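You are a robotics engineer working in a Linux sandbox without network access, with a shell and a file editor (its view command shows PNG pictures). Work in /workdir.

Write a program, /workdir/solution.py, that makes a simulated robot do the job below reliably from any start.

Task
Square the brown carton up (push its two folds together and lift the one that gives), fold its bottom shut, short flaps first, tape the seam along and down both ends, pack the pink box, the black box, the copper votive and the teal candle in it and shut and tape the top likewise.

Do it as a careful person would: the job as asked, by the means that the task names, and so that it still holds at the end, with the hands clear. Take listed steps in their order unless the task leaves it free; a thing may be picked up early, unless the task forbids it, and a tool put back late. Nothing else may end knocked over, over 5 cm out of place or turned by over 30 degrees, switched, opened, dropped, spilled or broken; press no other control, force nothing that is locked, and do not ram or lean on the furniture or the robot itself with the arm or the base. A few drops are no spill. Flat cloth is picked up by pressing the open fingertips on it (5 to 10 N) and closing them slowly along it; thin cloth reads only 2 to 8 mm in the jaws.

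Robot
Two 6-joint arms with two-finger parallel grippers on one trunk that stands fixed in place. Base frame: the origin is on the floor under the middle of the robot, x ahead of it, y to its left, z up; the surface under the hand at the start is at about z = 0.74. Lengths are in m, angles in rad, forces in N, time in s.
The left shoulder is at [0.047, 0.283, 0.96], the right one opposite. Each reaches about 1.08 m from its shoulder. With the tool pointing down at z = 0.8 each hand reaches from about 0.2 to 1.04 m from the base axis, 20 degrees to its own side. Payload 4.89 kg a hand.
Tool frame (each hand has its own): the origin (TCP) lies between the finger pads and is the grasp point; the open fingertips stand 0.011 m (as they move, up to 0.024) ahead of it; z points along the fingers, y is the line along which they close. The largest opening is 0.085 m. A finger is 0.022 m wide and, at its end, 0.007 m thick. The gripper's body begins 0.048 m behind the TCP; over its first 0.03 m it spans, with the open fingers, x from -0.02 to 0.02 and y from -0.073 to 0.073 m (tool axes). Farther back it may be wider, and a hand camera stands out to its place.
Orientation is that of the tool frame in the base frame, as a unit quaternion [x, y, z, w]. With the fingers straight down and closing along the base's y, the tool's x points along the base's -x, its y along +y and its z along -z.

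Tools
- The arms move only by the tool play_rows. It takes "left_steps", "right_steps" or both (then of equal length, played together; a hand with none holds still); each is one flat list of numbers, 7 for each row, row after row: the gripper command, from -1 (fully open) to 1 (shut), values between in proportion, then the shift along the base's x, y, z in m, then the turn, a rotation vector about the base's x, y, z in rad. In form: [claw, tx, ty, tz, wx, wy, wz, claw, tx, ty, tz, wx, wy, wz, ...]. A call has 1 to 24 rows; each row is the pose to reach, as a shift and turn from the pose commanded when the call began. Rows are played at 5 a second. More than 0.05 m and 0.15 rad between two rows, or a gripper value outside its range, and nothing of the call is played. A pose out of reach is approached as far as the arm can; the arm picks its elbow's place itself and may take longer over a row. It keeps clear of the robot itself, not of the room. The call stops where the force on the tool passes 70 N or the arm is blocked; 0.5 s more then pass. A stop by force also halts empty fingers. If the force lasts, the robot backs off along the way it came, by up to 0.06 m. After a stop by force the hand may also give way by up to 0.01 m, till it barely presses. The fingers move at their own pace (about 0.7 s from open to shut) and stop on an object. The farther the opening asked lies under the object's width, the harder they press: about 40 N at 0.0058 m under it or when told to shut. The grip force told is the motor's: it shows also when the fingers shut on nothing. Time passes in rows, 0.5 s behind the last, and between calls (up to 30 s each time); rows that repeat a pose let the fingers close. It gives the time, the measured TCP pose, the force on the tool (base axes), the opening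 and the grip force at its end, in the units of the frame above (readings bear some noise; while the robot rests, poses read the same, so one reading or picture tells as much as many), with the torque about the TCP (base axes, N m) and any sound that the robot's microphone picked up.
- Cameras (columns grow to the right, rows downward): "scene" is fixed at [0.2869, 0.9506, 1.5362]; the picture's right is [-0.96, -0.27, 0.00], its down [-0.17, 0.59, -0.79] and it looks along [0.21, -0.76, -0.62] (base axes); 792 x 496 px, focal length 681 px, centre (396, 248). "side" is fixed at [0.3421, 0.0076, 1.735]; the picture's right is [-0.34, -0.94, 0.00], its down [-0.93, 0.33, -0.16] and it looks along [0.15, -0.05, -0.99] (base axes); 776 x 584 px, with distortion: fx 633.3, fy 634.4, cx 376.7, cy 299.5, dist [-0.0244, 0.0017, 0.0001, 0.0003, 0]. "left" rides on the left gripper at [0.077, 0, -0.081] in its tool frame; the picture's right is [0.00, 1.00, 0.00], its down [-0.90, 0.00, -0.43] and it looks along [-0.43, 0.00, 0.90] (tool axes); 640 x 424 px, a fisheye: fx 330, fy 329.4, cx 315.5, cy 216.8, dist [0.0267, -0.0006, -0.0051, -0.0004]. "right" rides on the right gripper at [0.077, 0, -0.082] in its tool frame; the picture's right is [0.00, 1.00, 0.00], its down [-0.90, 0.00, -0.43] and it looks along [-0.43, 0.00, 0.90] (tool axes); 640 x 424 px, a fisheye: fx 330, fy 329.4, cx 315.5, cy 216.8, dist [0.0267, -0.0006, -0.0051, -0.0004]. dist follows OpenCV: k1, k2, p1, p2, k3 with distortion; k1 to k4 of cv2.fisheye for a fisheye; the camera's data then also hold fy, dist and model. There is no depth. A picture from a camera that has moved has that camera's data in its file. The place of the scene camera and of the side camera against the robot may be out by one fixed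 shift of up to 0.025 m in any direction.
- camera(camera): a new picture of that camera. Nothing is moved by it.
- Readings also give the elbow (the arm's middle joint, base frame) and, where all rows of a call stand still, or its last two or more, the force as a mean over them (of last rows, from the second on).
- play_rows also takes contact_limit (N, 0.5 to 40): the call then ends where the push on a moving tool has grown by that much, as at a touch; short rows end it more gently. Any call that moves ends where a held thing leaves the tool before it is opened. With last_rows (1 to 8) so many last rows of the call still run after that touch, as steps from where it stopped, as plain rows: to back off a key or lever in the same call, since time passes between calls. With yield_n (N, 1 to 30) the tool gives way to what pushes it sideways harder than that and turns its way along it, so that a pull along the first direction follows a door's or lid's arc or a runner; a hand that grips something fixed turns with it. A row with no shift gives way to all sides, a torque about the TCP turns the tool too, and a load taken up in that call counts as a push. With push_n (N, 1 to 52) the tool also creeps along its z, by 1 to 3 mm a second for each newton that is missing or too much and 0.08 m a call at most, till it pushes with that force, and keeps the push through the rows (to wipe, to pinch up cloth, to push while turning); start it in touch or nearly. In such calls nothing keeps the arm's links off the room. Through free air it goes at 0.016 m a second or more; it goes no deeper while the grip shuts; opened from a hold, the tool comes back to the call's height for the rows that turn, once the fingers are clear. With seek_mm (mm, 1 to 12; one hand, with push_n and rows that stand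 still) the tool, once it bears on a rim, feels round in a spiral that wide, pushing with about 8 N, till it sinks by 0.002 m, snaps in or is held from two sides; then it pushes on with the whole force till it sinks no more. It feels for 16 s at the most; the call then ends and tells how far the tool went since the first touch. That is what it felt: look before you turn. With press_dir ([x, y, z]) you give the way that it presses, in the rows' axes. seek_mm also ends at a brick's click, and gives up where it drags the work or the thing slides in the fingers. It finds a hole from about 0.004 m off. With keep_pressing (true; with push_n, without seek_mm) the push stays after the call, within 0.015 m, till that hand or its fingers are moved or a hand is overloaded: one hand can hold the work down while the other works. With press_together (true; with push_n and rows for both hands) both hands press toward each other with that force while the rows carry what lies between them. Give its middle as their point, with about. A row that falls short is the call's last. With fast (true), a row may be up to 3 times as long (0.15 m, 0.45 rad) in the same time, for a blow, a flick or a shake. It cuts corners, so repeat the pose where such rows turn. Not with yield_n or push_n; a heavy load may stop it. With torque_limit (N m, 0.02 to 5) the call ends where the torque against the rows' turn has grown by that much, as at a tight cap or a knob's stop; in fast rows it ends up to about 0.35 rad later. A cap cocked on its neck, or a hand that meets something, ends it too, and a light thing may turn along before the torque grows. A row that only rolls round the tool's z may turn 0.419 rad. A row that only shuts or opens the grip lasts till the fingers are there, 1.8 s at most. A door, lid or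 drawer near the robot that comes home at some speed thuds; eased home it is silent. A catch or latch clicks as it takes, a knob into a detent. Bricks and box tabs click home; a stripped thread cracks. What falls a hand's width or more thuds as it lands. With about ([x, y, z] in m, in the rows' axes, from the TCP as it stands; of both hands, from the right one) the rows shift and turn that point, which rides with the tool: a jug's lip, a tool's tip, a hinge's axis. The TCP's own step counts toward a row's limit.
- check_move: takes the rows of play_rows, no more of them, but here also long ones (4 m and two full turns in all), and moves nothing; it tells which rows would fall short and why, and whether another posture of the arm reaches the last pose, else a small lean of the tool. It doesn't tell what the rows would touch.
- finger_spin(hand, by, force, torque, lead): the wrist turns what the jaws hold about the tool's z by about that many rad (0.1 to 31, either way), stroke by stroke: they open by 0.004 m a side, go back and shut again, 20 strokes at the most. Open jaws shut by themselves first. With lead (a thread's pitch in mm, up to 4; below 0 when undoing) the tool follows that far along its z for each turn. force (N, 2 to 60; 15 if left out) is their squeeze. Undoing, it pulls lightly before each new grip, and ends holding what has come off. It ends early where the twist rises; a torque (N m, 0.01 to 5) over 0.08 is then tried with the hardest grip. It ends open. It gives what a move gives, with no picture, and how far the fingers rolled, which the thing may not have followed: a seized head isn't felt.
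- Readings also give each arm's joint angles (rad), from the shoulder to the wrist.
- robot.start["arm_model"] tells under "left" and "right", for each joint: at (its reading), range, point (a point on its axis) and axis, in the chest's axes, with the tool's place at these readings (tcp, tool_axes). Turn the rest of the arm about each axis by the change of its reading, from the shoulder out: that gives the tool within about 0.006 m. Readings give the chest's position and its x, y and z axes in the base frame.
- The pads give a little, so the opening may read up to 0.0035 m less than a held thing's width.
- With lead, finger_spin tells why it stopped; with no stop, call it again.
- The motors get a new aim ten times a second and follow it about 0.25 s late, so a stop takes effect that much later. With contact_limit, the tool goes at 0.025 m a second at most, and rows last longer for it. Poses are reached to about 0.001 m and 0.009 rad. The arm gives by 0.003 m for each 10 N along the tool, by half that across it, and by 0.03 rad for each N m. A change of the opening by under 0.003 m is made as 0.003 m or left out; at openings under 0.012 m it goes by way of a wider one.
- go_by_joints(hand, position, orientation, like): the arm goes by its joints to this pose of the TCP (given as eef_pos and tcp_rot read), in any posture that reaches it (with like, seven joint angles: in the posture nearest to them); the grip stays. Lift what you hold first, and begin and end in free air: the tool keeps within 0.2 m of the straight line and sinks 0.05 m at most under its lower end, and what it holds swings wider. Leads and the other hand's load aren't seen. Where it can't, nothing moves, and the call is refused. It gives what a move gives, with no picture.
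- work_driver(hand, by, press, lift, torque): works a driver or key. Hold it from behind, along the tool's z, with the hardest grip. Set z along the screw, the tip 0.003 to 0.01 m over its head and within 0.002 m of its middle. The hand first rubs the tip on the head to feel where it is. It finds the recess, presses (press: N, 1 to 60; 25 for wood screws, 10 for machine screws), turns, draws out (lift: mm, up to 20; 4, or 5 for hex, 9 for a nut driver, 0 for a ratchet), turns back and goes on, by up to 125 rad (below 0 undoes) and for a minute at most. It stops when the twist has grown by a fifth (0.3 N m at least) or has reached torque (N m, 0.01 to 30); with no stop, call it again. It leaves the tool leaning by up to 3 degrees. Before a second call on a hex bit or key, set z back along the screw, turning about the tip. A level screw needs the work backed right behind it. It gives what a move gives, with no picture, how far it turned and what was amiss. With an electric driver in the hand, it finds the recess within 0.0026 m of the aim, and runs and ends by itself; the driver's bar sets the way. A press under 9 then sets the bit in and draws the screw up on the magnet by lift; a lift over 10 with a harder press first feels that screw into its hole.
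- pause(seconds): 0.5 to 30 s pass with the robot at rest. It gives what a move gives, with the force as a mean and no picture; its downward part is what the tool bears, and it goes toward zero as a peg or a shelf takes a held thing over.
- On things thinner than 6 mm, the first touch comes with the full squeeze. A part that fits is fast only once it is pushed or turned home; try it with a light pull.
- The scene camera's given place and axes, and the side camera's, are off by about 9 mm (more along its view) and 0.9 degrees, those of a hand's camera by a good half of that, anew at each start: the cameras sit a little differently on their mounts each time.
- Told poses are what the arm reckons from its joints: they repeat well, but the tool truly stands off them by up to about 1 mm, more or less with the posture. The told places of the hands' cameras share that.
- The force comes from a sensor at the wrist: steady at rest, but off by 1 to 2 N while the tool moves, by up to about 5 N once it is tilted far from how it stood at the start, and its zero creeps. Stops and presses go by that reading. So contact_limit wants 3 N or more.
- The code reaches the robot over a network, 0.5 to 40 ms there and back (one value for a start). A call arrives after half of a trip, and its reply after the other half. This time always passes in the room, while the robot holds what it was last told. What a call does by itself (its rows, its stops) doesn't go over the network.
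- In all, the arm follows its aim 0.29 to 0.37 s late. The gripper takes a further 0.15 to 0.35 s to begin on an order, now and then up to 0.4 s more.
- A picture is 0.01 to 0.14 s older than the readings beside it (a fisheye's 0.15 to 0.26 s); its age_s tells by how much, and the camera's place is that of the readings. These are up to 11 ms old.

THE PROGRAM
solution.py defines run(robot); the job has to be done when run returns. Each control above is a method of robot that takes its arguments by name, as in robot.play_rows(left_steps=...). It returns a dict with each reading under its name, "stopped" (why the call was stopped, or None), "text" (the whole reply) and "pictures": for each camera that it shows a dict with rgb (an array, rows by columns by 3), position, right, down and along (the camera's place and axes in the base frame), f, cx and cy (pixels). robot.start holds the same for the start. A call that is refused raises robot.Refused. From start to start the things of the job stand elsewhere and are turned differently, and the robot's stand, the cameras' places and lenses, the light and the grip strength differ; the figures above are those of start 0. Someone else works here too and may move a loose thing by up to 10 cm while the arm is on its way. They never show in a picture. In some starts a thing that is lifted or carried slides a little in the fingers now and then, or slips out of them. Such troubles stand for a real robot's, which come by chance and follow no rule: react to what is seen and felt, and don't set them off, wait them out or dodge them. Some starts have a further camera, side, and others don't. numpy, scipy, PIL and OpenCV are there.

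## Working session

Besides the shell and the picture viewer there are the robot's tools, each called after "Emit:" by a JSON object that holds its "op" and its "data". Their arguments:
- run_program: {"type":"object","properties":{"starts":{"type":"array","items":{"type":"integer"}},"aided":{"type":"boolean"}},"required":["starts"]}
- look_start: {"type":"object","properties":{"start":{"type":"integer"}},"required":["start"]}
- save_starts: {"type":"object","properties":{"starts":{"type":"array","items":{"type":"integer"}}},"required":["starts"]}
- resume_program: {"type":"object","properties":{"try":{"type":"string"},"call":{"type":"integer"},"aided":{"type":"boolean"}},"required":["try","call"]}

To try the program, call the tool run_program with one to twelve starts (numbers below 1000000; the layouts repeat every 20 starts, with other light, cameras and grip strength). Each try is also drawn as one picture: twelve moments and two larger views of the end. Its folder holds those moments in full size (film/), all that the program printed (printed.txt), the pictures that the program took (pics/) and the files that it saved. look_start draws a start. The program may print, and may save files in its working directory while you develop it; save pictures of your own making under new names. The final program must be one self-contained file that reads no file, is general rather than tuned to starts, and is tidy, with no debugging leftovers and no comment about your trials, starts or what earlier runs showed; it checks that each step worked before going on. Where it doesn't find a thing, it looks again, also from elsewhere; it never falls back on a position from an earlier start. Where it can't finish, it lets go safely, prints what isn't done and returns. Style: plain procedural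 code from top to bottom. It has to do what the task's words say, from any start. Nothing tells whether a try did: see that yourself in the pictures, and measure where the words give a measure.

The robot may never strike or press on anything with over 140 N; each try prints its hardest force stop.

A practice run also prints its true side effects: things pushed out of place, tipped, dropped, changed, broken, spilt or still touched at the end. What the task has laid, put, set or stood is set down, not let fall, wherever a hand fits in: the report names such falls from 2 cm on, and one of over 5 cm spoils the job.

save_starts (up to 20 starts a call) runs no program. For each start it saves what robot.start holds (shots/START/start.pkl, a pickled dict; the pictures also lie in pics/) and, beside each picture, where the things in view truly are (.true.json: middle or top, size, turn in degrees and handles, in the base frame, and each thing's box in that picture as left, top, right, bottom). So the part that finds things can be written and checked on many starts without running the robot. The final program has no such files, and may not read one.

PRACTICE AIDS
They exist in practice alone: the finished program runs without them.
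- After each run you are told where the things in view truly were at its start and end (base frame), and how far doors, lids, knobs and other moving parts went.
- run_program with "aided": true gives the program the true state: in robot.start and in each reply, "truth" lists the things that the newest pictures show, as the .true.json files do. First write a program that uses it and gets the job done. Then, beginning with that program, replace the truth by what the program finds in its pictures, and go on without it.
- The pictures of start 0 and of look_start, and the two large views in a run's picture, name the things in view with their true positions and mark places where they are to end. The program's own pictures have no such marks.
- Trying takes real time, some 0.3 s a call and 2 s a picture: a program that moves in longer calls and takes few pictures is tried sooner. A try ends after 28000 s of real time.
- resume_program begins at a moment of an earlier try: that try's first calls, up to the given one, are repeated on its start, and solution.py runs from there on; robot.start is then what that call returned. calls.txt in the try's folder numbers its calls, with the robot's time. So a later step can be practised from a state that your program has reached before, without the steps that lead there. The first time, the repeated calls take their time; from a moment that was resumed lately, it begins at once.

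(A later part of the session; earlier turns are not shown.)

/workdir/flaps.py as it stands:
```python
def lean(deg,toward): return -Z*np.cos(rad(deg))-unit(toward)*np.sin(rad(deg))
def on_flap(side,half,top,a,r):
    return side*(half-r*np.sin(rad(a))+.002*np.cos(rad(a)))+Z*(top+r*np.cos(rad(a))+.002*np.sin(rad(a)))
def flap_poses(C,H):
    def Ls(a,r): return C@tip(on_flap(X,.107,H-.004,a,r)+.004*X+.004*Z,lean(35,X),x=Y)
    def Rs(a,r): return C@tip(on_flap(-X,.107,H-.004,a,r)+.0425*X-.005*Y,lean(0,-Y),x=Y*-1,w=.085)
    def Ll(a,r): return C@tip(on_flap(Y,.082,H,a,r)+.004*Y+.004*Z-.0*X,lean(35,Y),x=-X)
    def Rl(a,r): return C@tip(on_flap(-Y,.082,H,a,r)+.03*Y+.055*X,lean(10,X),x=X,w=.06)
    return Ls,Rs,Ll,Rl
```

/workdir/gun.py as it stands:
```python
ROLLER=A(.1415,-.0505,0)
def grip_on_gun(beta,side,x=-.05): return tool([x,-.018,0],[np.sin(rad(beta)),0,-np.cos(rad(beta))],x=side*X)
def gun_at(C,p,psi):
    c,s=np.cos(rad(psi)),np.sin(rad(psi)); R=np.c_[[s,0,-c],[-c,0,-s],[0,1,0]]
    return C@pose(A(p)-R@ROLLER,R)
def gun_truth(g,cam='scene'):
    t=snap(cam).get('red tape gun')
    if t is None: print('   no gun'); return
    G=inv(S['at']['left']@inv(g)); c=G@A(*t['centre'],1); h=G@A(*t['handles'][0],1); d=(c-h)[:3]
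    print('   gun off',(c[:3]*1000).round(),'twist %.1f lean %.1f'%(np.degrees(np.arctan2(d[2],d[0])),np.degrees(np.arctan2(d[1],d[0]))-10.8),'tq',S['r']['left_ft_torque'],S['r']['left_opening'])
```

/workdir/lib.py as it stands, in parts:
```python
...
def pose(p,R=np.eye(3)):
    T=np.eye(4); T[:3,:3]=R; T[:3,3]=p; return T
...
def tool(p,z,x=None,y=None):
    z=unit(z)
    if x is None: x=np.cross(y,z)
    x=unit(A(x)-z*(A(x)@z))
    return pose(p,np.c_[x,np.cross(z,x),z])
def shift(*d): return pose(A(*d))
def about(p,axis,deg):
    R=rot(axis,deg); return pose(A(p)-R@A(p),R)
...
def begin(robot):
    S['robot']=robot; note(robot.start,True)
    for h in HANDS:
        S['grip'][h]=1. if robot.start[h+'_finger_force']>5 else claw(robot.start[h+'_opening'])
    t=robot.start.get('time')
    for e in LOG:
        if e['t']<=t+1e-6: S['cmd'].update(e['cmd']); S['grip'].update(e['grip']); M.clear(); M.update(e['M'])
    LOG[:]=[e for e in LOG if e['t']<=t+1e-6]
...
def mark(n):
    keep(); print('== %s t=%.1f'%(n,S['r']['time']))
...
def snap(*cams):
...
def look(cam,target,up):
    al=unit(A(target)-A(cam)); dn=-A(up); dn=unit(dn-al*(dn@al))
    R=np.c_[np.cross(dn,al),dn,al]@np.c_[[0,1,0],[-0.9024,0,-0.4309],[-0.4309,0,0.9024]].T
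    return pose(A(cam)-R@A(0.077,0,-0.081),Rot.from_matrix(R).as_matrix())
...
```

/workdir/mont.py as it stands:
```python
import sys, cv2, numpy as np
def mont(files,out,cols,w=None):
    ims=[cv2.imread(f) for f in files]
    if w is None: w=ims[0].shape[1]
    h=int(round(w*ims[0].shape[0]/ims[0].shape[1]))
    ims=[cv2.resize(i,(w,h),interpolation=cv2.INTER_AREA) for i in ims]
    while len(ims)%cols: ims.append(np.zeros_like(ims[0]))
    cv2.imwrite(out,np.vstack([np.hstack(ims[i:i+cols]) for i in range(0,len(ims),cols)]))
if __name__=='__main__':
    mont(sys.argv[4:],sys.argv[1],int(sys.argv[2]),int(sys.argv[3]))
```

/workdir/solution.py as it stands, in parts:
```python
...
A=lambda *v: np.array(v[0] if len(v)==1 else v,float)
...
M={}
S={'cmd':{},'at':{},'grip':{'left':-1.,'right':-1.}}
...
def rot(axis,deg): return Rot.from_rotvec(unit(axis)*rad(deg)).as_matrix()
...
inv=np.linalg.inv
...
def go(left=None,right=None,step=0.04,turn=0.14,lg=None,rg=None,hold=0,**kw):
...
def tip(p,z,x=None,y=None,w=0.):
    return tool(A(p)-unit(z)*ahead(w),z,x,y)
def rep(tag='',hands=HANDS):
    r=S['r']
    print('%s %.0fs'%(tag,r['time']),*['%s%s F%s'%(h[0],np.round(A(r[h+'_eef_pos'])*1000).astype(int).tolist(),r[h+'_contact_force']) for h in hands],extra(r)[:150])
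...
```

```bash
cd /workdir && head -6 runs/018_start0/printed.txt; python3 mont.py v/a.png 2 800 $(ls runs/018_start0/pics/*.png | tail -4)
```

```text
(-0.116, 0.194, 12) 159s l[360, -17, 1118] F[1.6, 1.8, -3.2] r[575, 116, 944] F[-2.6, 1.2, 11.1] 
(-0.111, 0.2, 8) 161s l[375, -7, 1128] F[1.6, 2.4, -2.9] r[575, 116, 944] F[-2.4, 0.7, 11.4] 
(-0.1, 0.2, 4) 163s l[395, 7, 1132] F[1.8, 1.7, -3.8] r[575, 116, 944] F[-2.4, 1.1, 11.4] 
(-0.097, 0.197, 0) 165s l[409, 16, 1133] F[0.8, 1.6, 2.4] r[575, 116, 944] F[-2.3, 1.6, 10.6] heard: rip
(-0.094, 0.195, 0) 167s l[411, 18, 1132] F[0.6, 0.9, 8.4] r[575, 116, 944] F[-2.0, 1.5, 10.3] 
(-0.07, 0.195, -3) 169s l[440, 37, 1134] F[1.1, 1.0, 6.0] r[575, 116, 944] F[-2.2, 1.7, 10.2] heard: rip
```

View /workdir/v/a.png

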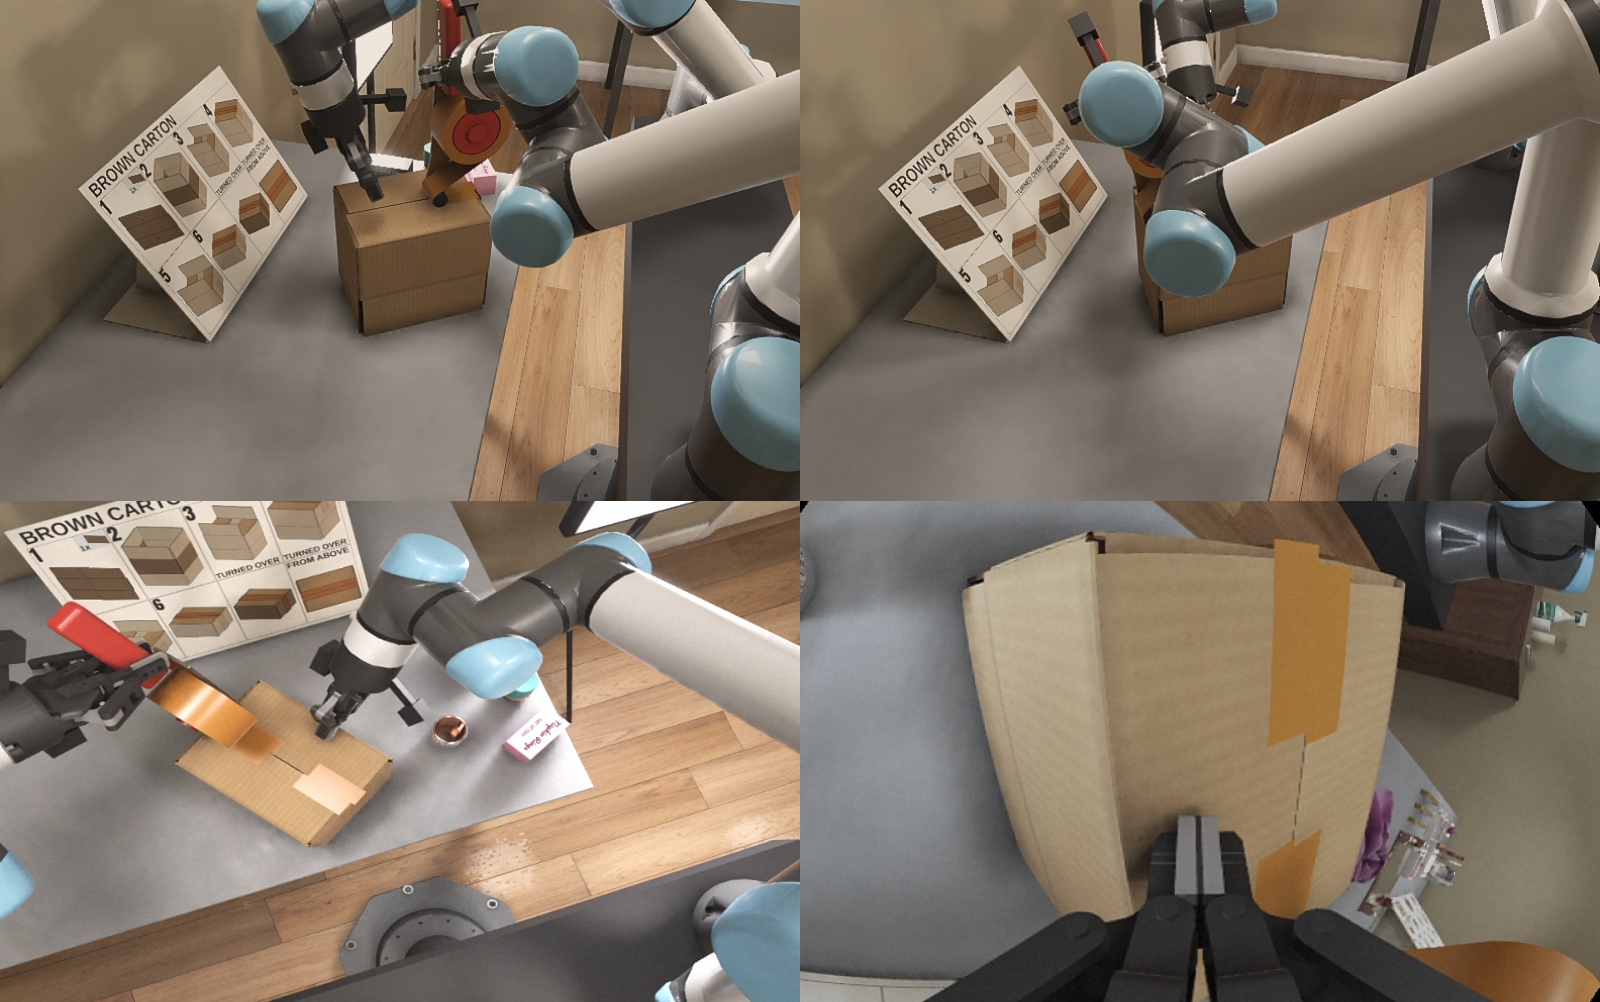

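```bash
cd /workdir && cat > e1.py <<'E'
def run(robot):
    begin(robot)
    C=pose([.519,.087,.74],rot(Z,33)); H=.182
    g=grip_on_gun(25,-1,-.054)
    def Rh(h): return C@tip([-.02,-.06,H+h],lean(40,-Y),x=-X)
    go(right=Rh(.0),step=.01,hold=2); rep('Rh')
    for p in ((-.04,.1925,-5),(.02,.1925,-5),(.06,.1925,-20),(.09,.1925,-50),(.105,.1925,-50),(.116,.192,-50),(.121,.184,-50),(.118,.176,-50),(.115,.17,-50),(.115,.15,-50),(.115,.13,-50)):
        go(gun_at(C,[p[0],0,p[1]],p[2])@g,step=.008,hold=2); rep(str(p))
    gun_truth(g); mark('leg')
    for a in (-45,-40,-35,-30,-25):
        go(gun_at(C,[.115+(a>-40)*(a+40)*.0005,0,.13],a)@g,step=.008,hold=2); rep(str(a))
    for d in (.01,.02,.03,.04,.06):
        go(gun_at(C,[.122+d,0,.13+d],a)@g,step=.008,hold=2); rep(str(d))
    go(gun_at(C,[.1,.2,.3],0)@g,Rh(.1)); mark('away'); snap('scene','side')
    w=lambda *p: (C@A(*p,1))[:3]
    go(right=look(w(-.24,-.1,.32),w(-.1,0,.15),w(-1,0,0)-w(0,0,0))); snap('right')
    go(right=look(w(.2,-.1,.35),w(.1,0,.15),w(-1,0,0)-w(0,0,0))); snap('right')
E
./mk flaps.py gun.py e1.py 18 177.5
```

```text
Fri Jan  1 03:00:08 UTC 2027
resume 018_start0 call ['131', '177.5', 's', 'play_rows']
```

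Emit:
{"op": "resume_program", "data": {"try": "018_start0", "call": 131, "aided": true}}

```text
start 0: the program ran to its end; ended at 223 s after 30 calls; force stops 0; side effects: tape gun is still touched; picture: runs/019_start0/film.png
truly, at the start (base frame, m): brown carton middle [0.545, 0.16, 0.742], turned -90.0 degrees; pink box middle [0.465, -0.274, 0.763], turned 117.0 degrees; brown carton inside top [0.5, 0.16, 0.823], turned -90.0 degrees; black box middle [0.645, -0.255, 0.757], turned 0.0 degrees; copper votive middle [0.512, -0.15, 0.771], turned 135.0 degrees; teal candle middle [0.559, -0.283, 0.773], turned 24.0 degrees; brown carton left top flap middle [0.632, 0.185, 0.748], turned to 0.0 degrees (shut 90.0, open 0.0); brown carton front top flap middle [0.636, 0.16, 0.742], turned to 0.0 degrees (shut 90.0, open 0.0); brown carton left wall middle [0.545, 0.185, 0.748], turned to 2.0 degrees (shut 90.0, open 0.0); red tape gun middle [0.549, 0.374, 0.769], turned 10.0 degrees; carton leaflet middle [0.884, 0.08, 0.873], turned -90.0 degrees; brown carton left bottom flap middle [0.458, 0.185, 0.748], turned to 0.0 degrees (shut 90.0, open 0.0); brown carton back top flap middle [0.636, 0.0, 0.751], turned to 0.0 degrees (shut 90.0, open 0.0); brown carton front bottom flap middle [0.454, 0.16, 0.742], turned to 0.0 degrees (shut 90.0, open 0.0); brown carton back wall middle [0.545, 0.0, 0.751], turned to 178.0 degrees (shut 90.0, open 0.0); brown carton right top flap middle [0.632, -0.025, 0.745], turned to -0.0 degrees (shut 90.0, open 0.0)
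truly, at the end (base frame, m): brown carton middle [0.474, 0.153, 0.871], turned -146.0 degrees; pink box middle [0.465, -0.274, 0.763], turned 117.0 degrees; brown carton inside top [0.52, 0.085, 0.916], turned -146.0 degrees; black box middle [0.645, -0.255, 0.757], turned 0.0 degrees; copper votive middle [0.512, -0.15, 0.771], turned 135.0 degrees; teal candle middle [0.559, -0.283, 0.773], turned 24.0 degrees; red tape gun middle [0.451, 0.283, 1.182], turned 36.0 degrees; brown carton left bottom flap middle [0.572, 0.122, 0.918], turned to 89.9 degrees (shut 90.0, open 0.0); brown carton back bottom flap middle [0.538, 0.048, 0.922], turned to 89.9 degrees (shut 90.0, open 0.0); brown carton left wall middle [0.606, 0.143, 0.871], turned to 87.6 degrees (shut 90.0, open 0.0); brown carton front bottom flap middle [0.497, 0.119, 0.922], turned to 90.2 degrees (shut 90.0, open 0.0); brown carton back wall middle [0.561, 0.014, 0.871], turned to 92.4 degrees (shut 90.0, open 0.0); brown carton right bottom flap middle [0.464, 0.045, 0.918], turned to 89.9 degrees (shut 90.0, open 0.0); brown carton left top flap middle [0.606, 0.143, 0.784], turned to -0.0 degrees (shut 90.0, open 0.0); brown carton right wall middle [0.429, 0.024, 0.871], turned to 87.6 degrees (shut 90.0, open 0.0); brown carton back top flap middle [0.56, 0.015, 0.78], turned to 2.1 degrees (shut 90.0, open 0.0)
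truly, parts that move: brown carton left top flap turns from 90 (shut) to 0 (open) degrees: 0 at the start, 0 to 0 on the way, -0 at the end; brown carton front top flap turns from 90 (shut) to 0 (open) degrees: 0 at the start, 0 to 0.8 on the way, 0 at the end; brown carton left wall turns from 90 (shut) to 0 (open) degrees: 2 at the start, 2 to 87.6 on the way, 87.6 at the end; brown carton left bottom flap turns from 90 (shut) to 0 (open) degrees: 0 at the start, 0 to 90 on the way, 89.9 at the end; brown carton back top flap turns from 90 (shut) to 0 (open) degrees: 0 at the start, 0 to 2.1 on the way, 2.1 at the end; brown carton front bottom flap turns from 90 (shut) to 0 (open) degrees: 0 at the start, 0 to 90.3 on the way, 90.2 at the end; brown carton back wall turns from 90 (shut) to 0 (open) degrees: 178 at the start, 92.4 to 178 on the way, 92.4 at the end; brown carton right top flap turns from 90 (shut) to 0 (open) degrees: -0 at the start, -0 to -0 on the way, -0 at the end
5) 183s l[520, 89, 1134] F[1.5, 0.8, 5.7] r[544, 13, 945] F[-1.9, -0.1, 9.9] heard: rip, rip
(0.06, 0.1925, -20) 186s l[598, 139, 1131] F[1.0, 1.4, 3.9] r[544, 13, 945] F[-1.7, -0.3, 9.7] heard: rip, rip
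(0.09, 0.1925, -50) 191s l[700, 206, 1085] F[2.4, 2.2, -0.7] r[544, 13, 945] F[-1.9, -0.6, 10.1] heard: rip
(0.105, 0.1925, -50) 192s l[714, 214, 1084] F[2.5, 2.5, -1.0] r[544, 13, 945] F[-1.8, -0.3, 9.7] 
(0.116, 0.192, -50) 194s l[722, 220, 1083] F[2.2, 1.6, -3.5] r[544, 13, 945] F[-1.8, -0.4, 10.1] 
(0.121, 0.184, -50) 195s l[726, 223, 1076] F[1.9, 1.5, -3.5] r[544, 13, 945] F[-2.1, -0.9, 10.6] 
(0.118, 0.176, -50) 197s l[725, 222, 1068] F[3.7, 2.4, -3.1] r[544, 13, 945] F[-2.0, -0.6, 10.1] 
(0.115, 0.17, -50) 198s l[722, 220, 1062] F[5.4, 3.5, -3.5] r[544, 13, 945] F[-1.9, -0.8, 10.3] 
(0.115, 0.15, -50) 200s l[722, 221, 1043] F[4.9, 4.0, -3.5] r[544, 13, 945] F[-2.0, -0.6, 10.4] heard: rip
(0.115, 0.13, -50) 201s l[722, 220, 1023] F[5.9, 3.5, -3.2] r[544, 13, 945] F[-1.9, -0.2, 10.2] 
   truth [0.475, 0.154, 0.871] -146.0 90 bbf=89 bw=92 fbf=90 ftf=0 lbf=89 ltf=0 rbf=89 rtf=0 rw=87
   gun off [ 0. -1.  1.] twist 0.0 lean -0.7 tq [0.52, -0.59, -0.22] 0.0221
== leg t=201.4
-45 203s l[710, 213, 1032] F[4.0, 3.2, -3.9] r[544, 13, 945] F[-1.8, -0.5, 10.2] 
-40 205s l[699, 205, 1043] F[5.8, 3.9, -2.6] r[544, 13, 945] F[-2.6, -0.6, 10.5] heard: snap
-35 206s l[688, 198, 1050] F[5.1, 2.6, -4.3] r[544, 13, 945] F[-2.4, -0.5, 10.4] 
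-30 208s l[677, 191, 1059] F[6.8, 4.2, -0.2] r[544, 13, 945] F[-2.4, -0.4, 10.3] 
-25 209s l[666, 184, 1066] F[10.3, 6.2, 4.4] r[544, 13, 945] F[-2.3, -1.0, 10.1] 
0.01 211s l[673, 188, 1073] F[1.9, 1.6, -3.6] r[544, 13, 945] F[-2.1, -0.8, 10.1] 
0.02 212s l[681, 193, 1083] F[2.3, 1.6, -3.5] r[544, 13, 945] F[-2.3, -0.5, 10.3] 
0.03 214s l[689, 198, 1092] F[1.7, 1.1, -3.5] r[544, 13, 945] F[-2.1, -0.7, 10.1] 
0.04 215s l[698, 204, 1102] F[1.9, 1.9, -3.4] r[544, 13, 945] F[-2.1, -0.4, 10.2] 
0.06 217s l[715, 215, 1122] F[2.3, 1.2, -3.7] r[544, 13, 945] F[-1.9, -0.6, 10.0] 
== away t=219.3
   truth [0.474, 0.153, 0.871] -146.0 90 bbf=89 bw=92 fbf=90 lbf=89 ltf=0 lw=87 rbf=89 rtf=0 rw=87
   truth [0.474, 0.153, 0.871] -146.0 90 bbf=89 btf=2 bw=92 fbf=90 lbf=89 lw=87 rbf=89 rtf=0 rw=87
  REACH right hand out of reach, approached as far as the arm can: row 7 (row 7: joint 3 at its end (1 is at the shoulder); short by 0.036 m and 0.105 rad)
   truth [0.474, 0.153, 0.871] -146.0 90 bbf=89 btf=2 bw=92 fbf=90 lbf=89 ltf=0 lw=87 rbf=89 rw=87
```

```bash
cd /workdir && head -8 runs/019_start0/printed.txt; python3 mont.py v/a.png 2 800 $(ls runs/019_start0/pics/*.png | tail -4)
```

```text
Rh 179s l[471, 56, 1134] F[1.8, 2.0, -3.0] r[544, 13, 945] F[-2.2, 0.0, 10.1] 
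(-0.04, 0.1925, -5) 180s l[470, 56, 1134] F[1.4, 1.1, 3.8] r[544, 13, 945] F[-1.7, -0.1, 10.1] 
(0.02, 0.1925, -5) 183s l[520, 89, 1134] F[1.5, 0.8, 5.7] r[544, 13, 945] F[-1.9, -0.1, 9.9] heard: rip, rip
(0.06, 0.1925, -20) 186s l[598, 139, 1131] F[1.0, 1.4, 3.9] r[544, 13, 945] F[-1.7, -0.3, 9.7] heard: rip, rip
(0.09, 0.1925, -50) 191s l[700, 206, 1085] F[2.4, 2.2, -0.7] r[544, 13, 945] F[-1.9, -0.6, 10.1] heard: rip
(0.105, 0.1925, -50) 192s l[714, 214, 1084] F[2.5, 2.5, -1.0] r[544, 13, 945] F[-1.8, -0.3, 9.7] 
(0.116, 0.192, -50) 194s l[722, 220, 1083] F[2.2, 1.6, -3.5] r[544, 13, 945] F[-1.8, -0.4, 10.1] 
(0.121, 0.184, -50) 195s l[726, 223, 1076] F[1.9, 1.5, -3.5] r[544, 13, 945] F[-2.1, -0.9, 10.6] 
```

View /workdir/v/a.png

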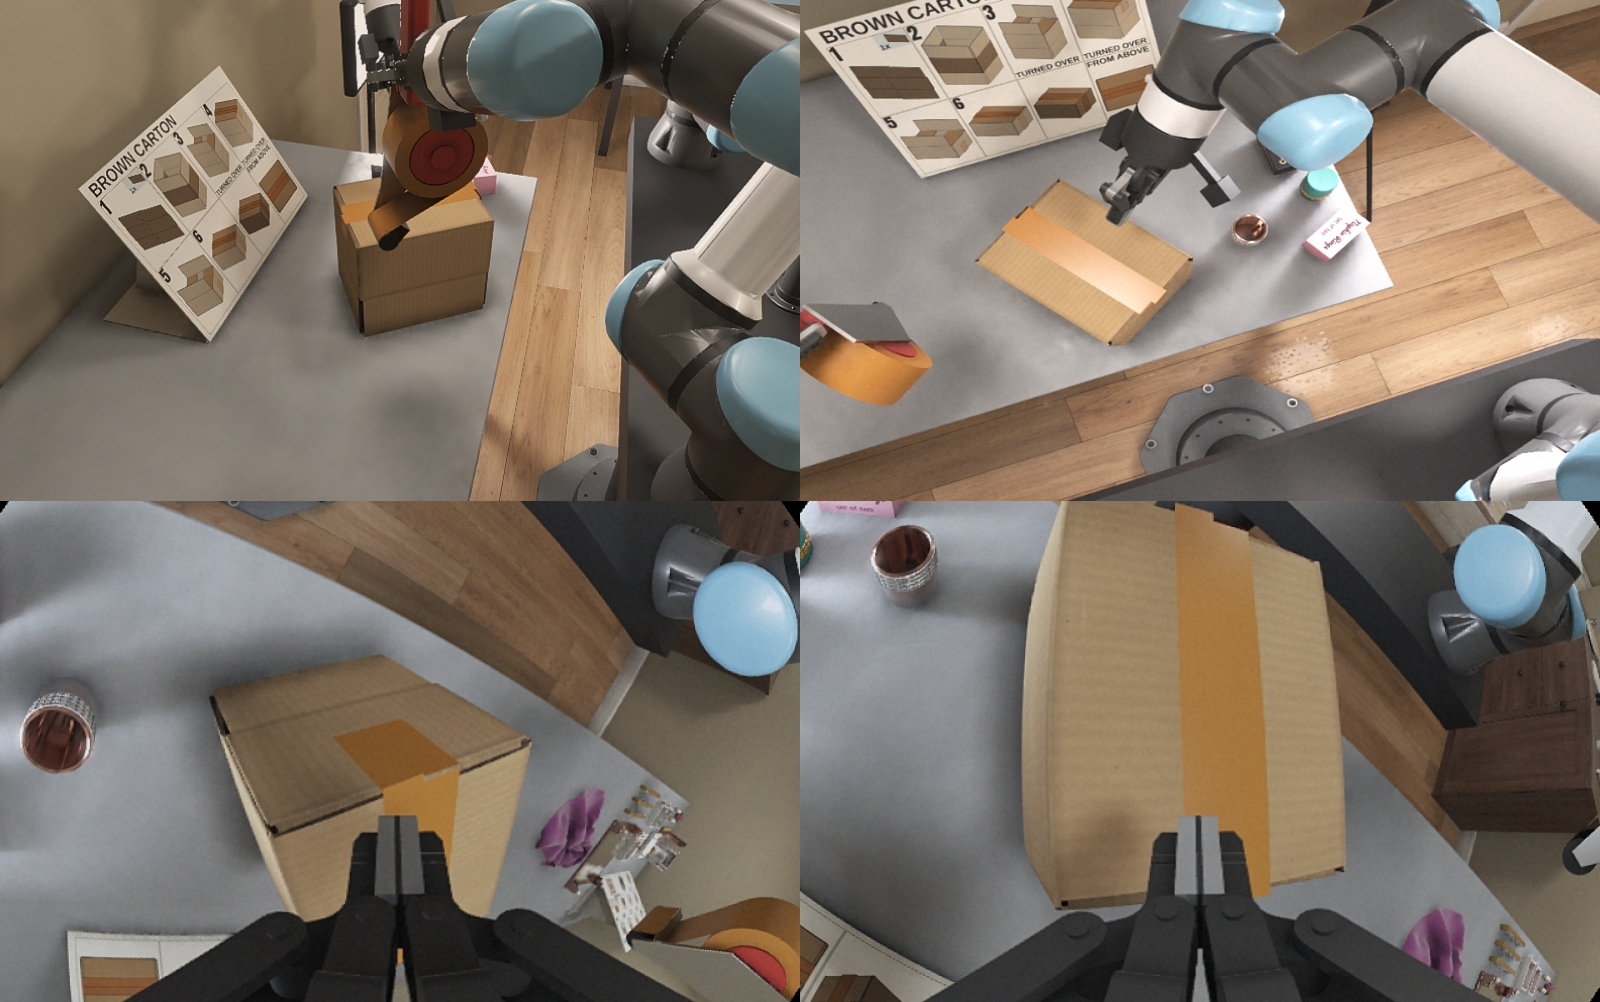

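```bash
cd /workdir && cat > e1.py <<'E'
def tumble(C,p,drop,w=.06):
    G={}
    for h,s in(('left',1),('right',-1)):
        z=A(.5,-s*.707,-.5); T=tip(A(p)+[0,s*.0838,0],z,x=-s*Y,w=w); G[h]=T@shift(-.011,0,0)
    def both(W,out=0,up=0): return [C@shift(0,s*out,up)@W@G[h] for h,s in(('left',1),('right',-1))]
    I=np.eye(4)
    go(*both(I,.04,.15),lg=w,rg=w); go(*both(I,.02)); go(*both(I,-.002),step=.006,hold=2); rep('squeeze'); snap('scene')
    go(*both(I,-.002,.06),step=.02,hold=2); rep('lift')
    Ws=[shift(0,0,.06+k*drop[1])@shift(k*drop[0],0,0)@about(p,Y,90*k) for k in np.linspace(0,1,13)[1:]]
    P=[both(W,-.002) for W in Ws]
    go([q[0] for q in P],[q[1] for q in P],hold=2); rep('turned'); snap('scene')
    go(*both(Ws[-1],-.002,-.059),step=.015,hold=2); rep('down'); snap('scene')
    go(*both(Ws[-1],.03,-.059),step=.01); go(*both(Ws[-1],.05,.1)); snap('scene')
def run(robot):
    begin(robot)
    C=pose([.518,.085,.74],rot(Z,33)); H=.182
    G0=pose([.549,.374,.769],rot(Z,10)); g=grip_on_gun(25,-1,-.052)
    up=lambda d: shift(0,0,d)
    go(up(.25)@G0@g); go(up(.07)@G0@g,hold=2); gun_truth(g); go(up(.001)@G0@g,step=.015,hold=2); rep('down'); gun_truth(g); M['holding']=0
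    go(lg=.06,hold=2); go(G0@g@shift(0,0,-.07)); go(up(.25)@G0@g); mark('gun back')
    w=lambda *p: (C@A(*p,1))[:3]
    go(look(w(.24,.1,.32),w(.1,0,.15),w(-1,0,0)-w(0,0,0)),hold=2); snap('left')
    tumble(C,[0,0,.13],(.037,.1087-.13)); mark('A')
    tumble(C,[.025,0,.1087],(-.025,.068-.1087)); mark('B'); snap('side')
E
./mk flaps.py gun.py e1.py 19 219.3
```

```text
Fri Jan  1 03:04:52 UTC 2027
resume 019_start0 call ['155', '219.3', 's', 'play_rows']
```

Emit:
{"op": "resume_program", "data": {"try": "019_start0", "call": 155, "aided": true}}

```text
start 0: the program ran to its end; ended at 270 s after 35 calls; force stops 0; side effects: none; picture: runs/020_start0/film.png
truly, at the start (base frame, m): brown carton middle [0.545, 0.16, 0.742], turned -90.0 degrees; pink box middle [0.465, -0.274, 0.763], turned 117.0 degrees; brown carton inside top [0.5, 0.16, 0.823], turned -90.0 degrees; black box middle [0.645, -0.255, 0.757], turned 0.0 degrees; copper votive middle [0.512, -0.15, 0.771], turned 135.0 degrees; teal candle middle [0.559, -0.283, 0.773], turned 24.0 degrees; brown carton left top flap middle [0.632, 0.185, 0.748], turned to 0.0 degrees (shut 90.0, open 0.0); brown carton front top flap middle [0.636, 0.16, 0.742], turned to 0.0 degrees (shut 90.0, open 0.0); brown carton left wall middle [0.545, 0.185, 0.748], turned to 2.0 degrees (shut 90.0, open 0.0); red tape gun middle [0.549, 0.374, 0.769], turned 10.0 degrees; carton leaflet middle [0.884, 0.08, 0.873], turned -90.0 degrees; brown carton left bottom flap middle [0.458, 0.185, 0.748], turned to 0.0 degrees (shut 90.0, open 0.0); brown carton back top flap middle [0.636, 0.0, 0.751], turned to 0.0 degrees (shut 90.0, open 0.0); brown carton front bottom flap middle [0.454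, 0.16, 0.742], turned to 0.0 degrees (shut 90.0, open 0.0); brown carton back wall middle [0.545, 0.0, 0.751], turned to 178.0 degrees (shut 90.0, open 0.0); brown carton right top flap middle [0.632, -0.025, 0.745], turned to -0.0 degrees (shut 90.0, open 0.0)
truly, at the end (base frame, m): brown carton middle [0.47, 0.152, 0.792], turned 32.0 degrees; pink box middle [0.465, -0.274, 0.763], turned 117.0 degrees; brown carton inside top [0.513, 0.082, 0.748], turned 32.0 degrees; black box middle [0.645, -0.255, 0.757], turned 0.0 degrees; copper votive middle [0.512, -0.15, 0.771], turned 135.0 degrees; teal candle middle [0.559, -0.283, 0.773], turned 24.0 degrees; brown carton back top flap middle [0.561, 0.017, 0.884], turned to 1.0 degrees (shut 90.0, open 0.0); brown carton front top flap middle [0.47, 0.152, 0.884], turned to 0.0 degrees (shut 90.0, open 0.0); brown carton back wall middle [0.561, 0.016, 0.793], turned to 92.4 degrees (shut 90.0, open 0.0); brown carton right top flap middle [0.607, 0.14, 0.88], turned to 0.0 degrees (shut 90.0, open 0.0); brown carton left top flap middle [0.425, 0.028, 0.88], turned to 0.3 degrees (shut 90.0, open 0.0); brown carton right wall middle [0.607, 0.14, 0.793], turned to 87.6 degrees (shut 90.0, open 0.0); brown carton back bottom flap middle [0.54, 0.051, 0.742], turned to 89.9 degrees (shut 90.0, open 0.0); brown carton front bottom flap middle [0.492, 0.117, 0.742], turned to 90.1 degrees (shut 90.0, open 0.0); brown carton left wall middle [0.425, 0.028, 0.793], turned to 87.6 degrees (shut 90.0, open 0.0); brown carton right bottom flap middle [0.573, 0.117, 0.746], turned to 89.8 degrees (shut 90.0, open 0.0)
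truly, parts that move: brown carton left top flap turns from 90 (shut) to 0 (open) degrees: 0 at the start, 0 to 0.3 on the way, 0.3 at the end; brown carton front top flap turns from 90 (shut) to 0 (open) degrees: 0 at the start, 0 to 0 on the way, 0 at the end; brown carton left wall turns from 90 (shut) to 0 (open) degrees: 2 at the start, 2 to 87.7 on the way, 87.6 at the end; brown carton left bottom flap turns from 90 (shut) to 0 (open) degrees: 0 at the start, 0 to 90 on the way, 89.8 at the end; brown carton back top flap turns from 90 (shut) to 0 (open) degrees: 0 at the start, 0 to 2.2 on the way, 1 at the end; brown carton front bottom flap turns from 90 (shut) to 0 (open) degrees: 0 at the start, 0 to 90.3 on the way, 90.1 at the end; brown carton back wall turns from 90 (shut) to 0 (open) degrees: 178 at the start, 92.3 to 178 on the way, 92.4 at the end; brown carton right top flap turns from 90 (shut) to 0 (open) degrees: -0 at the start, -0 to -0 on the way, 0 at the end
   truth [0.474, 0.153, 0.871] -146.0 90 bbf=89 bw=92 fbf=90 ftf=0 lbf=89 ltf=0 lw=87 rbf=89 rw=87
   gun off [ 5.  0. -9.] twist -13.3 lean 0.3 tq [-0.09, 0.3, 0.12] 0.0221
down 228s l[499, 346, 772] F[0.2, 0.1, -0.1] r[544, 12, 1040] F[0.6, 0.4, -0.6] 
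   truth [0.474, 0.153, 0.871] -146.0 90 bbf=89 bw=92 fbf=90 ftf=0 lbf=89 ltf=0 lw=87 rbf=89 rw=87
   gun off [ 2. -0. -0.] twist -0.8 lean -0.3 tq [-0.14, -0.21, 0.12] 0.0221
== gun back t=232.3
   truth [0.474, 0.153, 0.871] -146.0 90 bbf=89 btf=2 bw=92 fbf=90 lbf=89 ltf=0 lw=87 rbf=89 rw=87
squeeze 242s l[457, 170, 876] F[-1.6, 5.3, 3.0] r[571, -5, 874] F[4.0, -5.0, -0.9] 
   truth [0.474, 0.154, 0.872] -146.0 90 bbf=89 btf=1 bw=92 fbf=90 ftf=0 lbf=89 lw=87 rbf=89 rtf=0 rw=87
lift 244s l[457, 169, 936] F[-1.0, 5.4, 1.5] r[571, -5, 934] F[3.1, -4.4, -2.0] 
turned 248s l[494, 194, 914] F[0.3, 6.6, -2.1] r[609, 19, 913] F[-0.3, -3.7, -2.5] 
   truth [0.503, 0.173, 0.907] -117.0 91 bbf=89 btf=1 bw=92 fbf=90 ftf=0 lbf=89 lw=87 rbf=89 rtf=0 rw=87
down 249s l[494, 194, 855] F[0.3, 7.4, -0.4] r[609, 19, 854] F[0.0, -4.1, -1.5] 
   truth [0.503, 0.173, 0.849] -56.0 91 bbf=89 btf=1 bw=92 fbf=90 ftf=0 lbf=89 lw=87 rbf=89 rtf=0 rw=87
   truth [0.503, 0.173, 0.849] -56.0 92 bbf=89 btf=1 bw=92 fbf=90 ftf=0 lbf=89 rbf=89 rtf=0 rw=87
== A t=252.6
squeeze 259s l[477, 183, 854] F[-3.3, 6.6, 2.3] r[593, 9, 853] F[5.6, -5.3, -0.4] 
   truth [0.502, 0.173, 0.849] -57.0 92 bbf=89 btf=1 bw=92 fbf=90 ftf=0 lbf=89 lw=87 rbf=89 rtf=0 rw=87
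lift 261s l[476, 183, 913] F[-3.1, 5.6, 0.5] r[592, 9, 913] F[5.6, -4.8, -1.1] 
turned 264s l[463, 174, 873] F[-0.1, 5.4, -1.0] r[578, -1, 872] F[0.7, -2.7, -4.0] 
   truth [0.471, 0.152, 0.858] 31.0 92 bbf=89 btf=1 bw=92 fbf=90 ftf=0 lbf=89 ltf=0 lw=87 rbf=89 rtf=0 rw=87
down 266s l[463, 174, 814] F[-1.0, 5.3, -0.2] r[578, 0, 813] F[0.8, -2.4, -4.4] 
   truth [0.471, 0.152, 0.799] 31.0 92 bbf=89 btf=1 bw=92 fbf=90 ftf=0 lbf=89 ltf=0 lw=87 rbf=89 rtf=0 rw=87
   truth [0.47, 0.152, 0.792] 32.0 90 bbf=89 btf=1 bw=92 fbf=90 ftf=0 lbf=89 ltf=0 lw=87 rbf=89 rtf=0 rw=87
== B t=269.4
   truth [0.47, 0.152, 0.792] 32.0 90 bbf=89 btf=1 bw=92 fbf=90 ftf=0 ltf=0 lw=87 rbf=89 rtf=0 rw=87
```

```bash
cd /workdir && head -12 runs/020_start0/printed.txt; python3 mont.py v/a.png 3 600 $(ls runs/020_start0/pics/*.png | tail -12)
```

```text
   truth [0.474, 0.153, 0.871] -146.0 90 bbf=89 bw=92 fbf=90 ftf=0 lbf=89 ltf=0 lw=87 rbf=89 rw=87
   gun off [ 5.  0. -9.] twist -13.3 lean 0.3 tq [-0.09, 0.3, 0.12] 0.0221
down 228s l[499, 346, 772] F[0.2, 0.1, -0.1] r[544, 12, 1040] F[0.6, 0.4, -0.6] 
   truth [0.474, 0.153, 0.871] -146.0 90 bbf=89 bw=92 fbf=90 ftf=0 lbf=89 ltf=0 lw=87 rbf=89 rw=87
   gun off [ 2. -0. -0.] twist -0.8 lean -0.3 tq [-0.14, -0.21, 0.12] 0.0221
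== gun back t=232.3
   truth [0.474, 0.153, 0.871] -146.0 90 bbf=89 btf=2 bw=92 fbf=90 lbf=89 ltf=0 lw=87 rbf=89 rw=87
squeeze 242s l[457, 170, 876] F[-1.6, 5.3, 3.0] r[571, -5, 874] F[4.0, -5.0, -0.9] 
   truth [0.474, 0.154, 0.872] -146.0 90 bbf=89 btf=1 bw=92 fbf=90 ftf=0 lbf=89 lw=87 rbf=89 rtf=0 rw=87
lift 244s l[457, 169, 936] F[-1.0, 5.4, 1.5] r[571, -5, 934] F[3.1, -4.4, -2.0] 
turned 248s l[494, 194, 914] F[0.3, 6.6, -2.1] r[609, 19, 913] F[-0.3, -3.7, -2.5] 
   truth [0.503, 0.173, 0.907] -117.0 91 bbf=89 btf=1 bw=92 fbf=90 ftf=0 lbf=89 lw=87 rbf=89 rtf=0 rw=87
```

View /workdir/v/a.png

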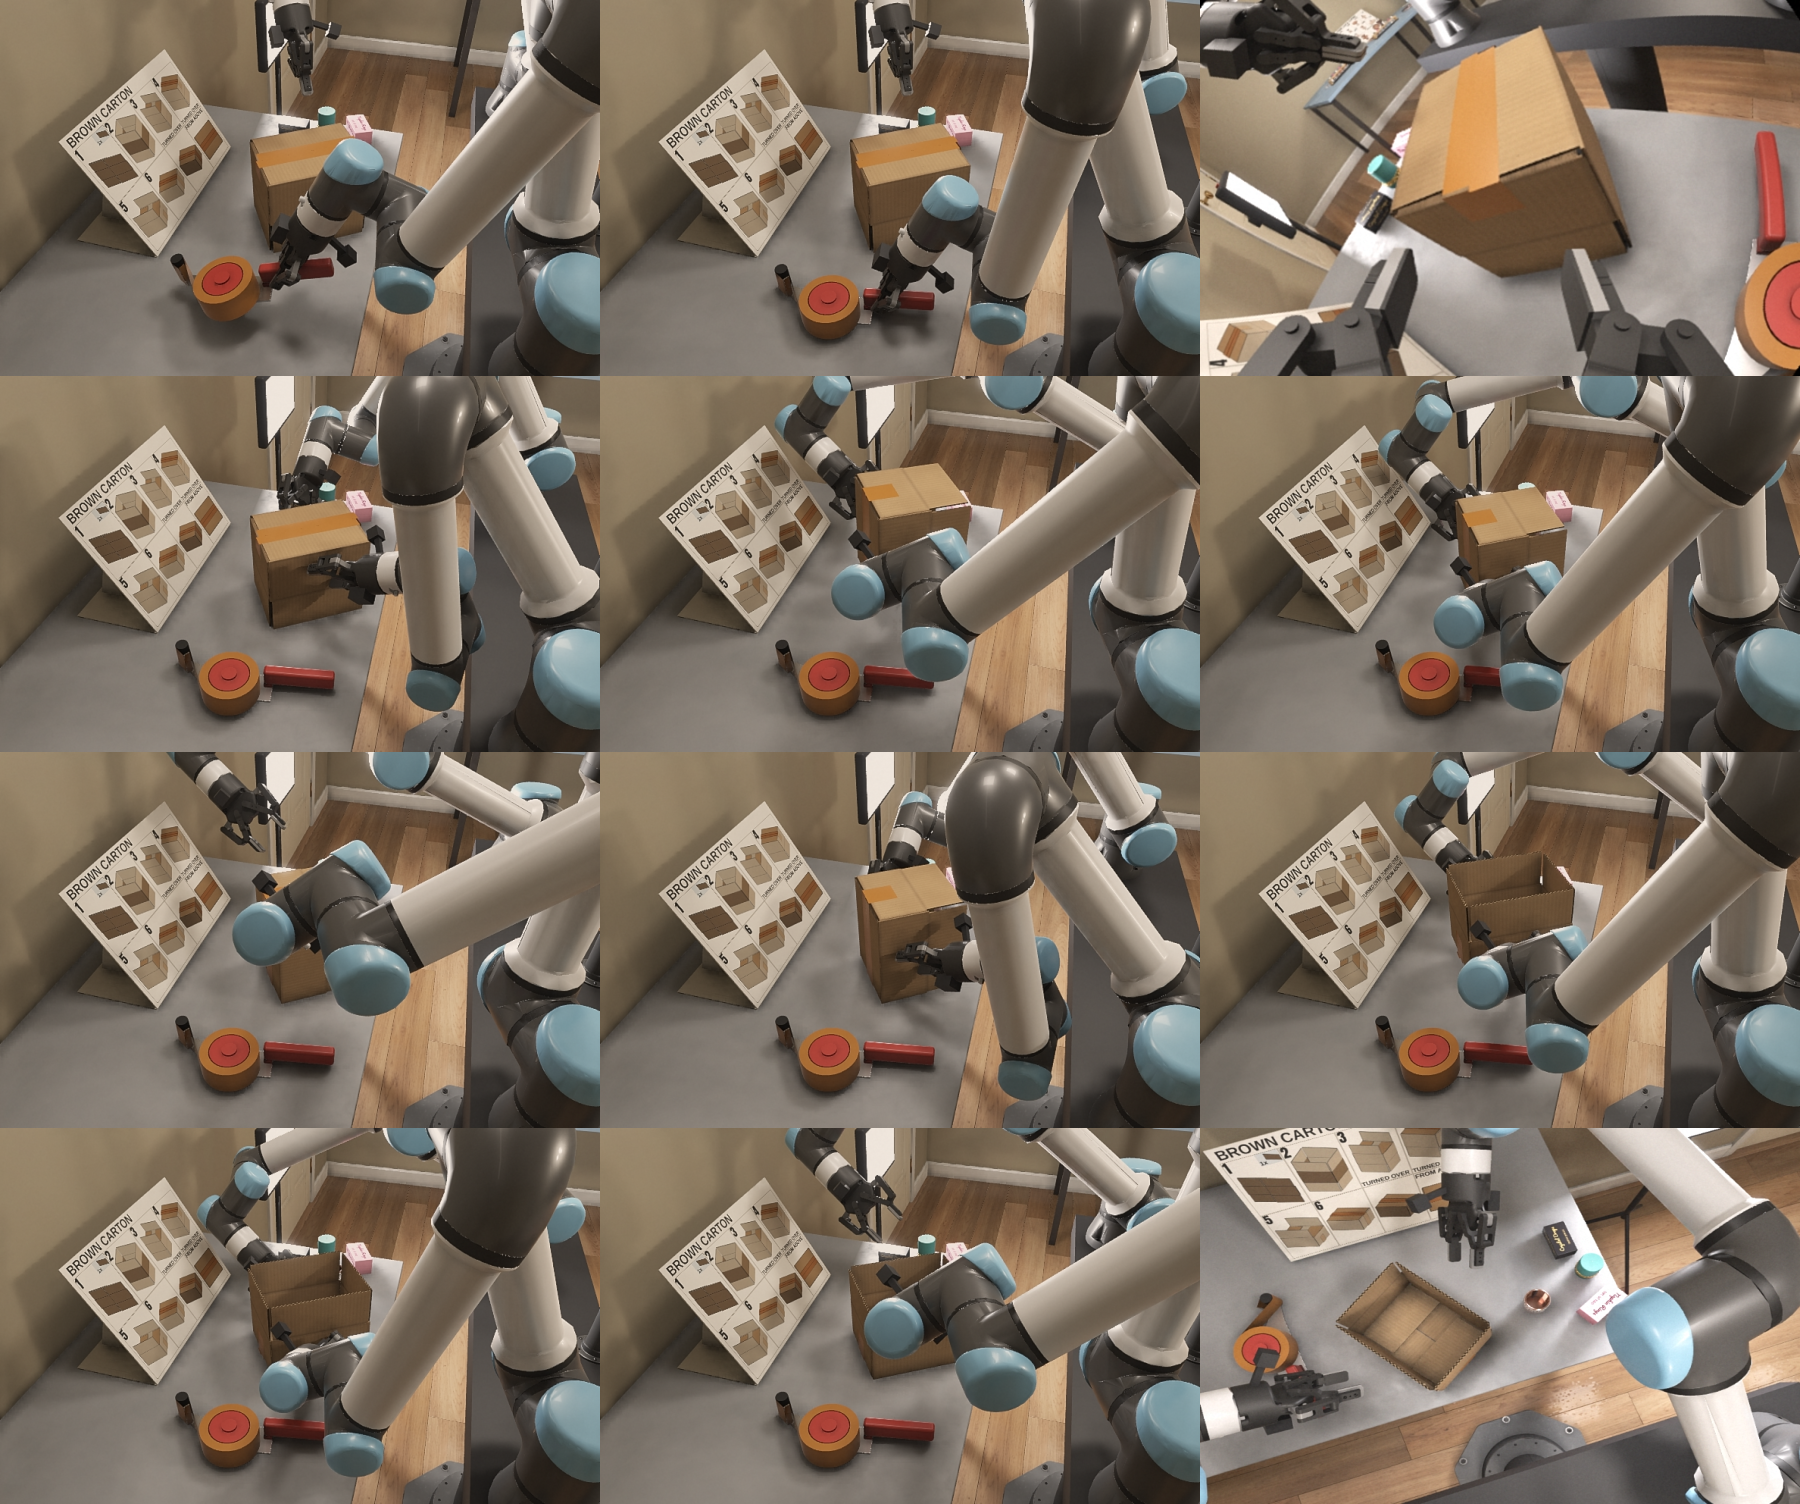

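```bash
cd /workdir && cat > e1.py <<'E'
up=lambda d: shift(0,0,d)
def pack(C,name,p,yaw,h,w,place,depth,leanx):
    sx,sy=np.sign(place)
    tipz=h-depth
    hold=tip([0,0,tipz],lean(leanx,X),x=X,w=w)
    P=C@shift(place[0],place[1],.008)@pose([0,0,0],rot(Y,-4*sx)@rot(Z,-90*sy))
    want=np.degrees(np.arctan2(P[1,0],P[0,0]))%360
    yaw=want if yaw is None else min((yaw%360,(yaw+180)%360),key=lambda a:abs(a-190))
    O=pose([*p,.74],rot(Z,yaw))
    mid=lambda T: tool((T[:3,3]+S['cmd']['right'][:3,3])/2,-Z,x=-X)
    go(right=[mid(up(.25)@O@hold),up(.25)@O@hold],rg=w+.022); go(right=up(.08)@O@hold,hold=2); snap('right'); go(right=O@hold,step=.025)
    go(rg=w-.002,hold=3); print(name,S['r']['right_opening'],S['r']['right_finger_force']); M['holding']=1
    go(right=up(.23)@O@hold,hold=2); rep('lifted',['right']); 
    go(right=[mid(up(.23)@P@hold),up(.22)@P@hold],hold=2); snap('right'); go(right=up(.012)@P@hold,step=.025); rep('low',['right'])
    go(right=up(-.01)@P@hold,contact_limit=4); rep('down',['right']); M['holding']=0
    go(rg=w+.008,hold=2); go(right=S['cmd']['right']@shift(0,0,-.06),step=.02); go(right=up(.17)@S['cmd']['right'],hold=2); t=snap('right'); print(t.get(name),(inv(C)@A(*t[name]['centre'],1))[:3].round(3) if name in t else '')
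def run(robot):
    begin(robot)
    C=pose([.5155,.084,.74],rot(Z,33.5))
    go(tool([.45,.45,1.1],-Z,x=-X),tool([.5,-.15,1.1],-Z,x=-X))
    pack(C,'pink box',(.465,-.274),117,.046,.048,(.035,.029),.028,0)
    pack(C,'black box',(.645,-.255),0,.034,.045,(-.035,-.033),.026,0)
    pack(C,'copper votive',(.512,-.15),None,.062,.05,(.035,-.048),.024,8)
    pack(C,'teal candle',(.559,-.283),None,.066,.048,(-.035,.045),.02,8)
    mark('packed')
E
./mk flaps.py gun.py e1.py 20
```

```text
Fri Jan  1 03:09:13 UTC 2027
resume 020_start0 call ['188', '269.4', 's', 'play_rows']
```

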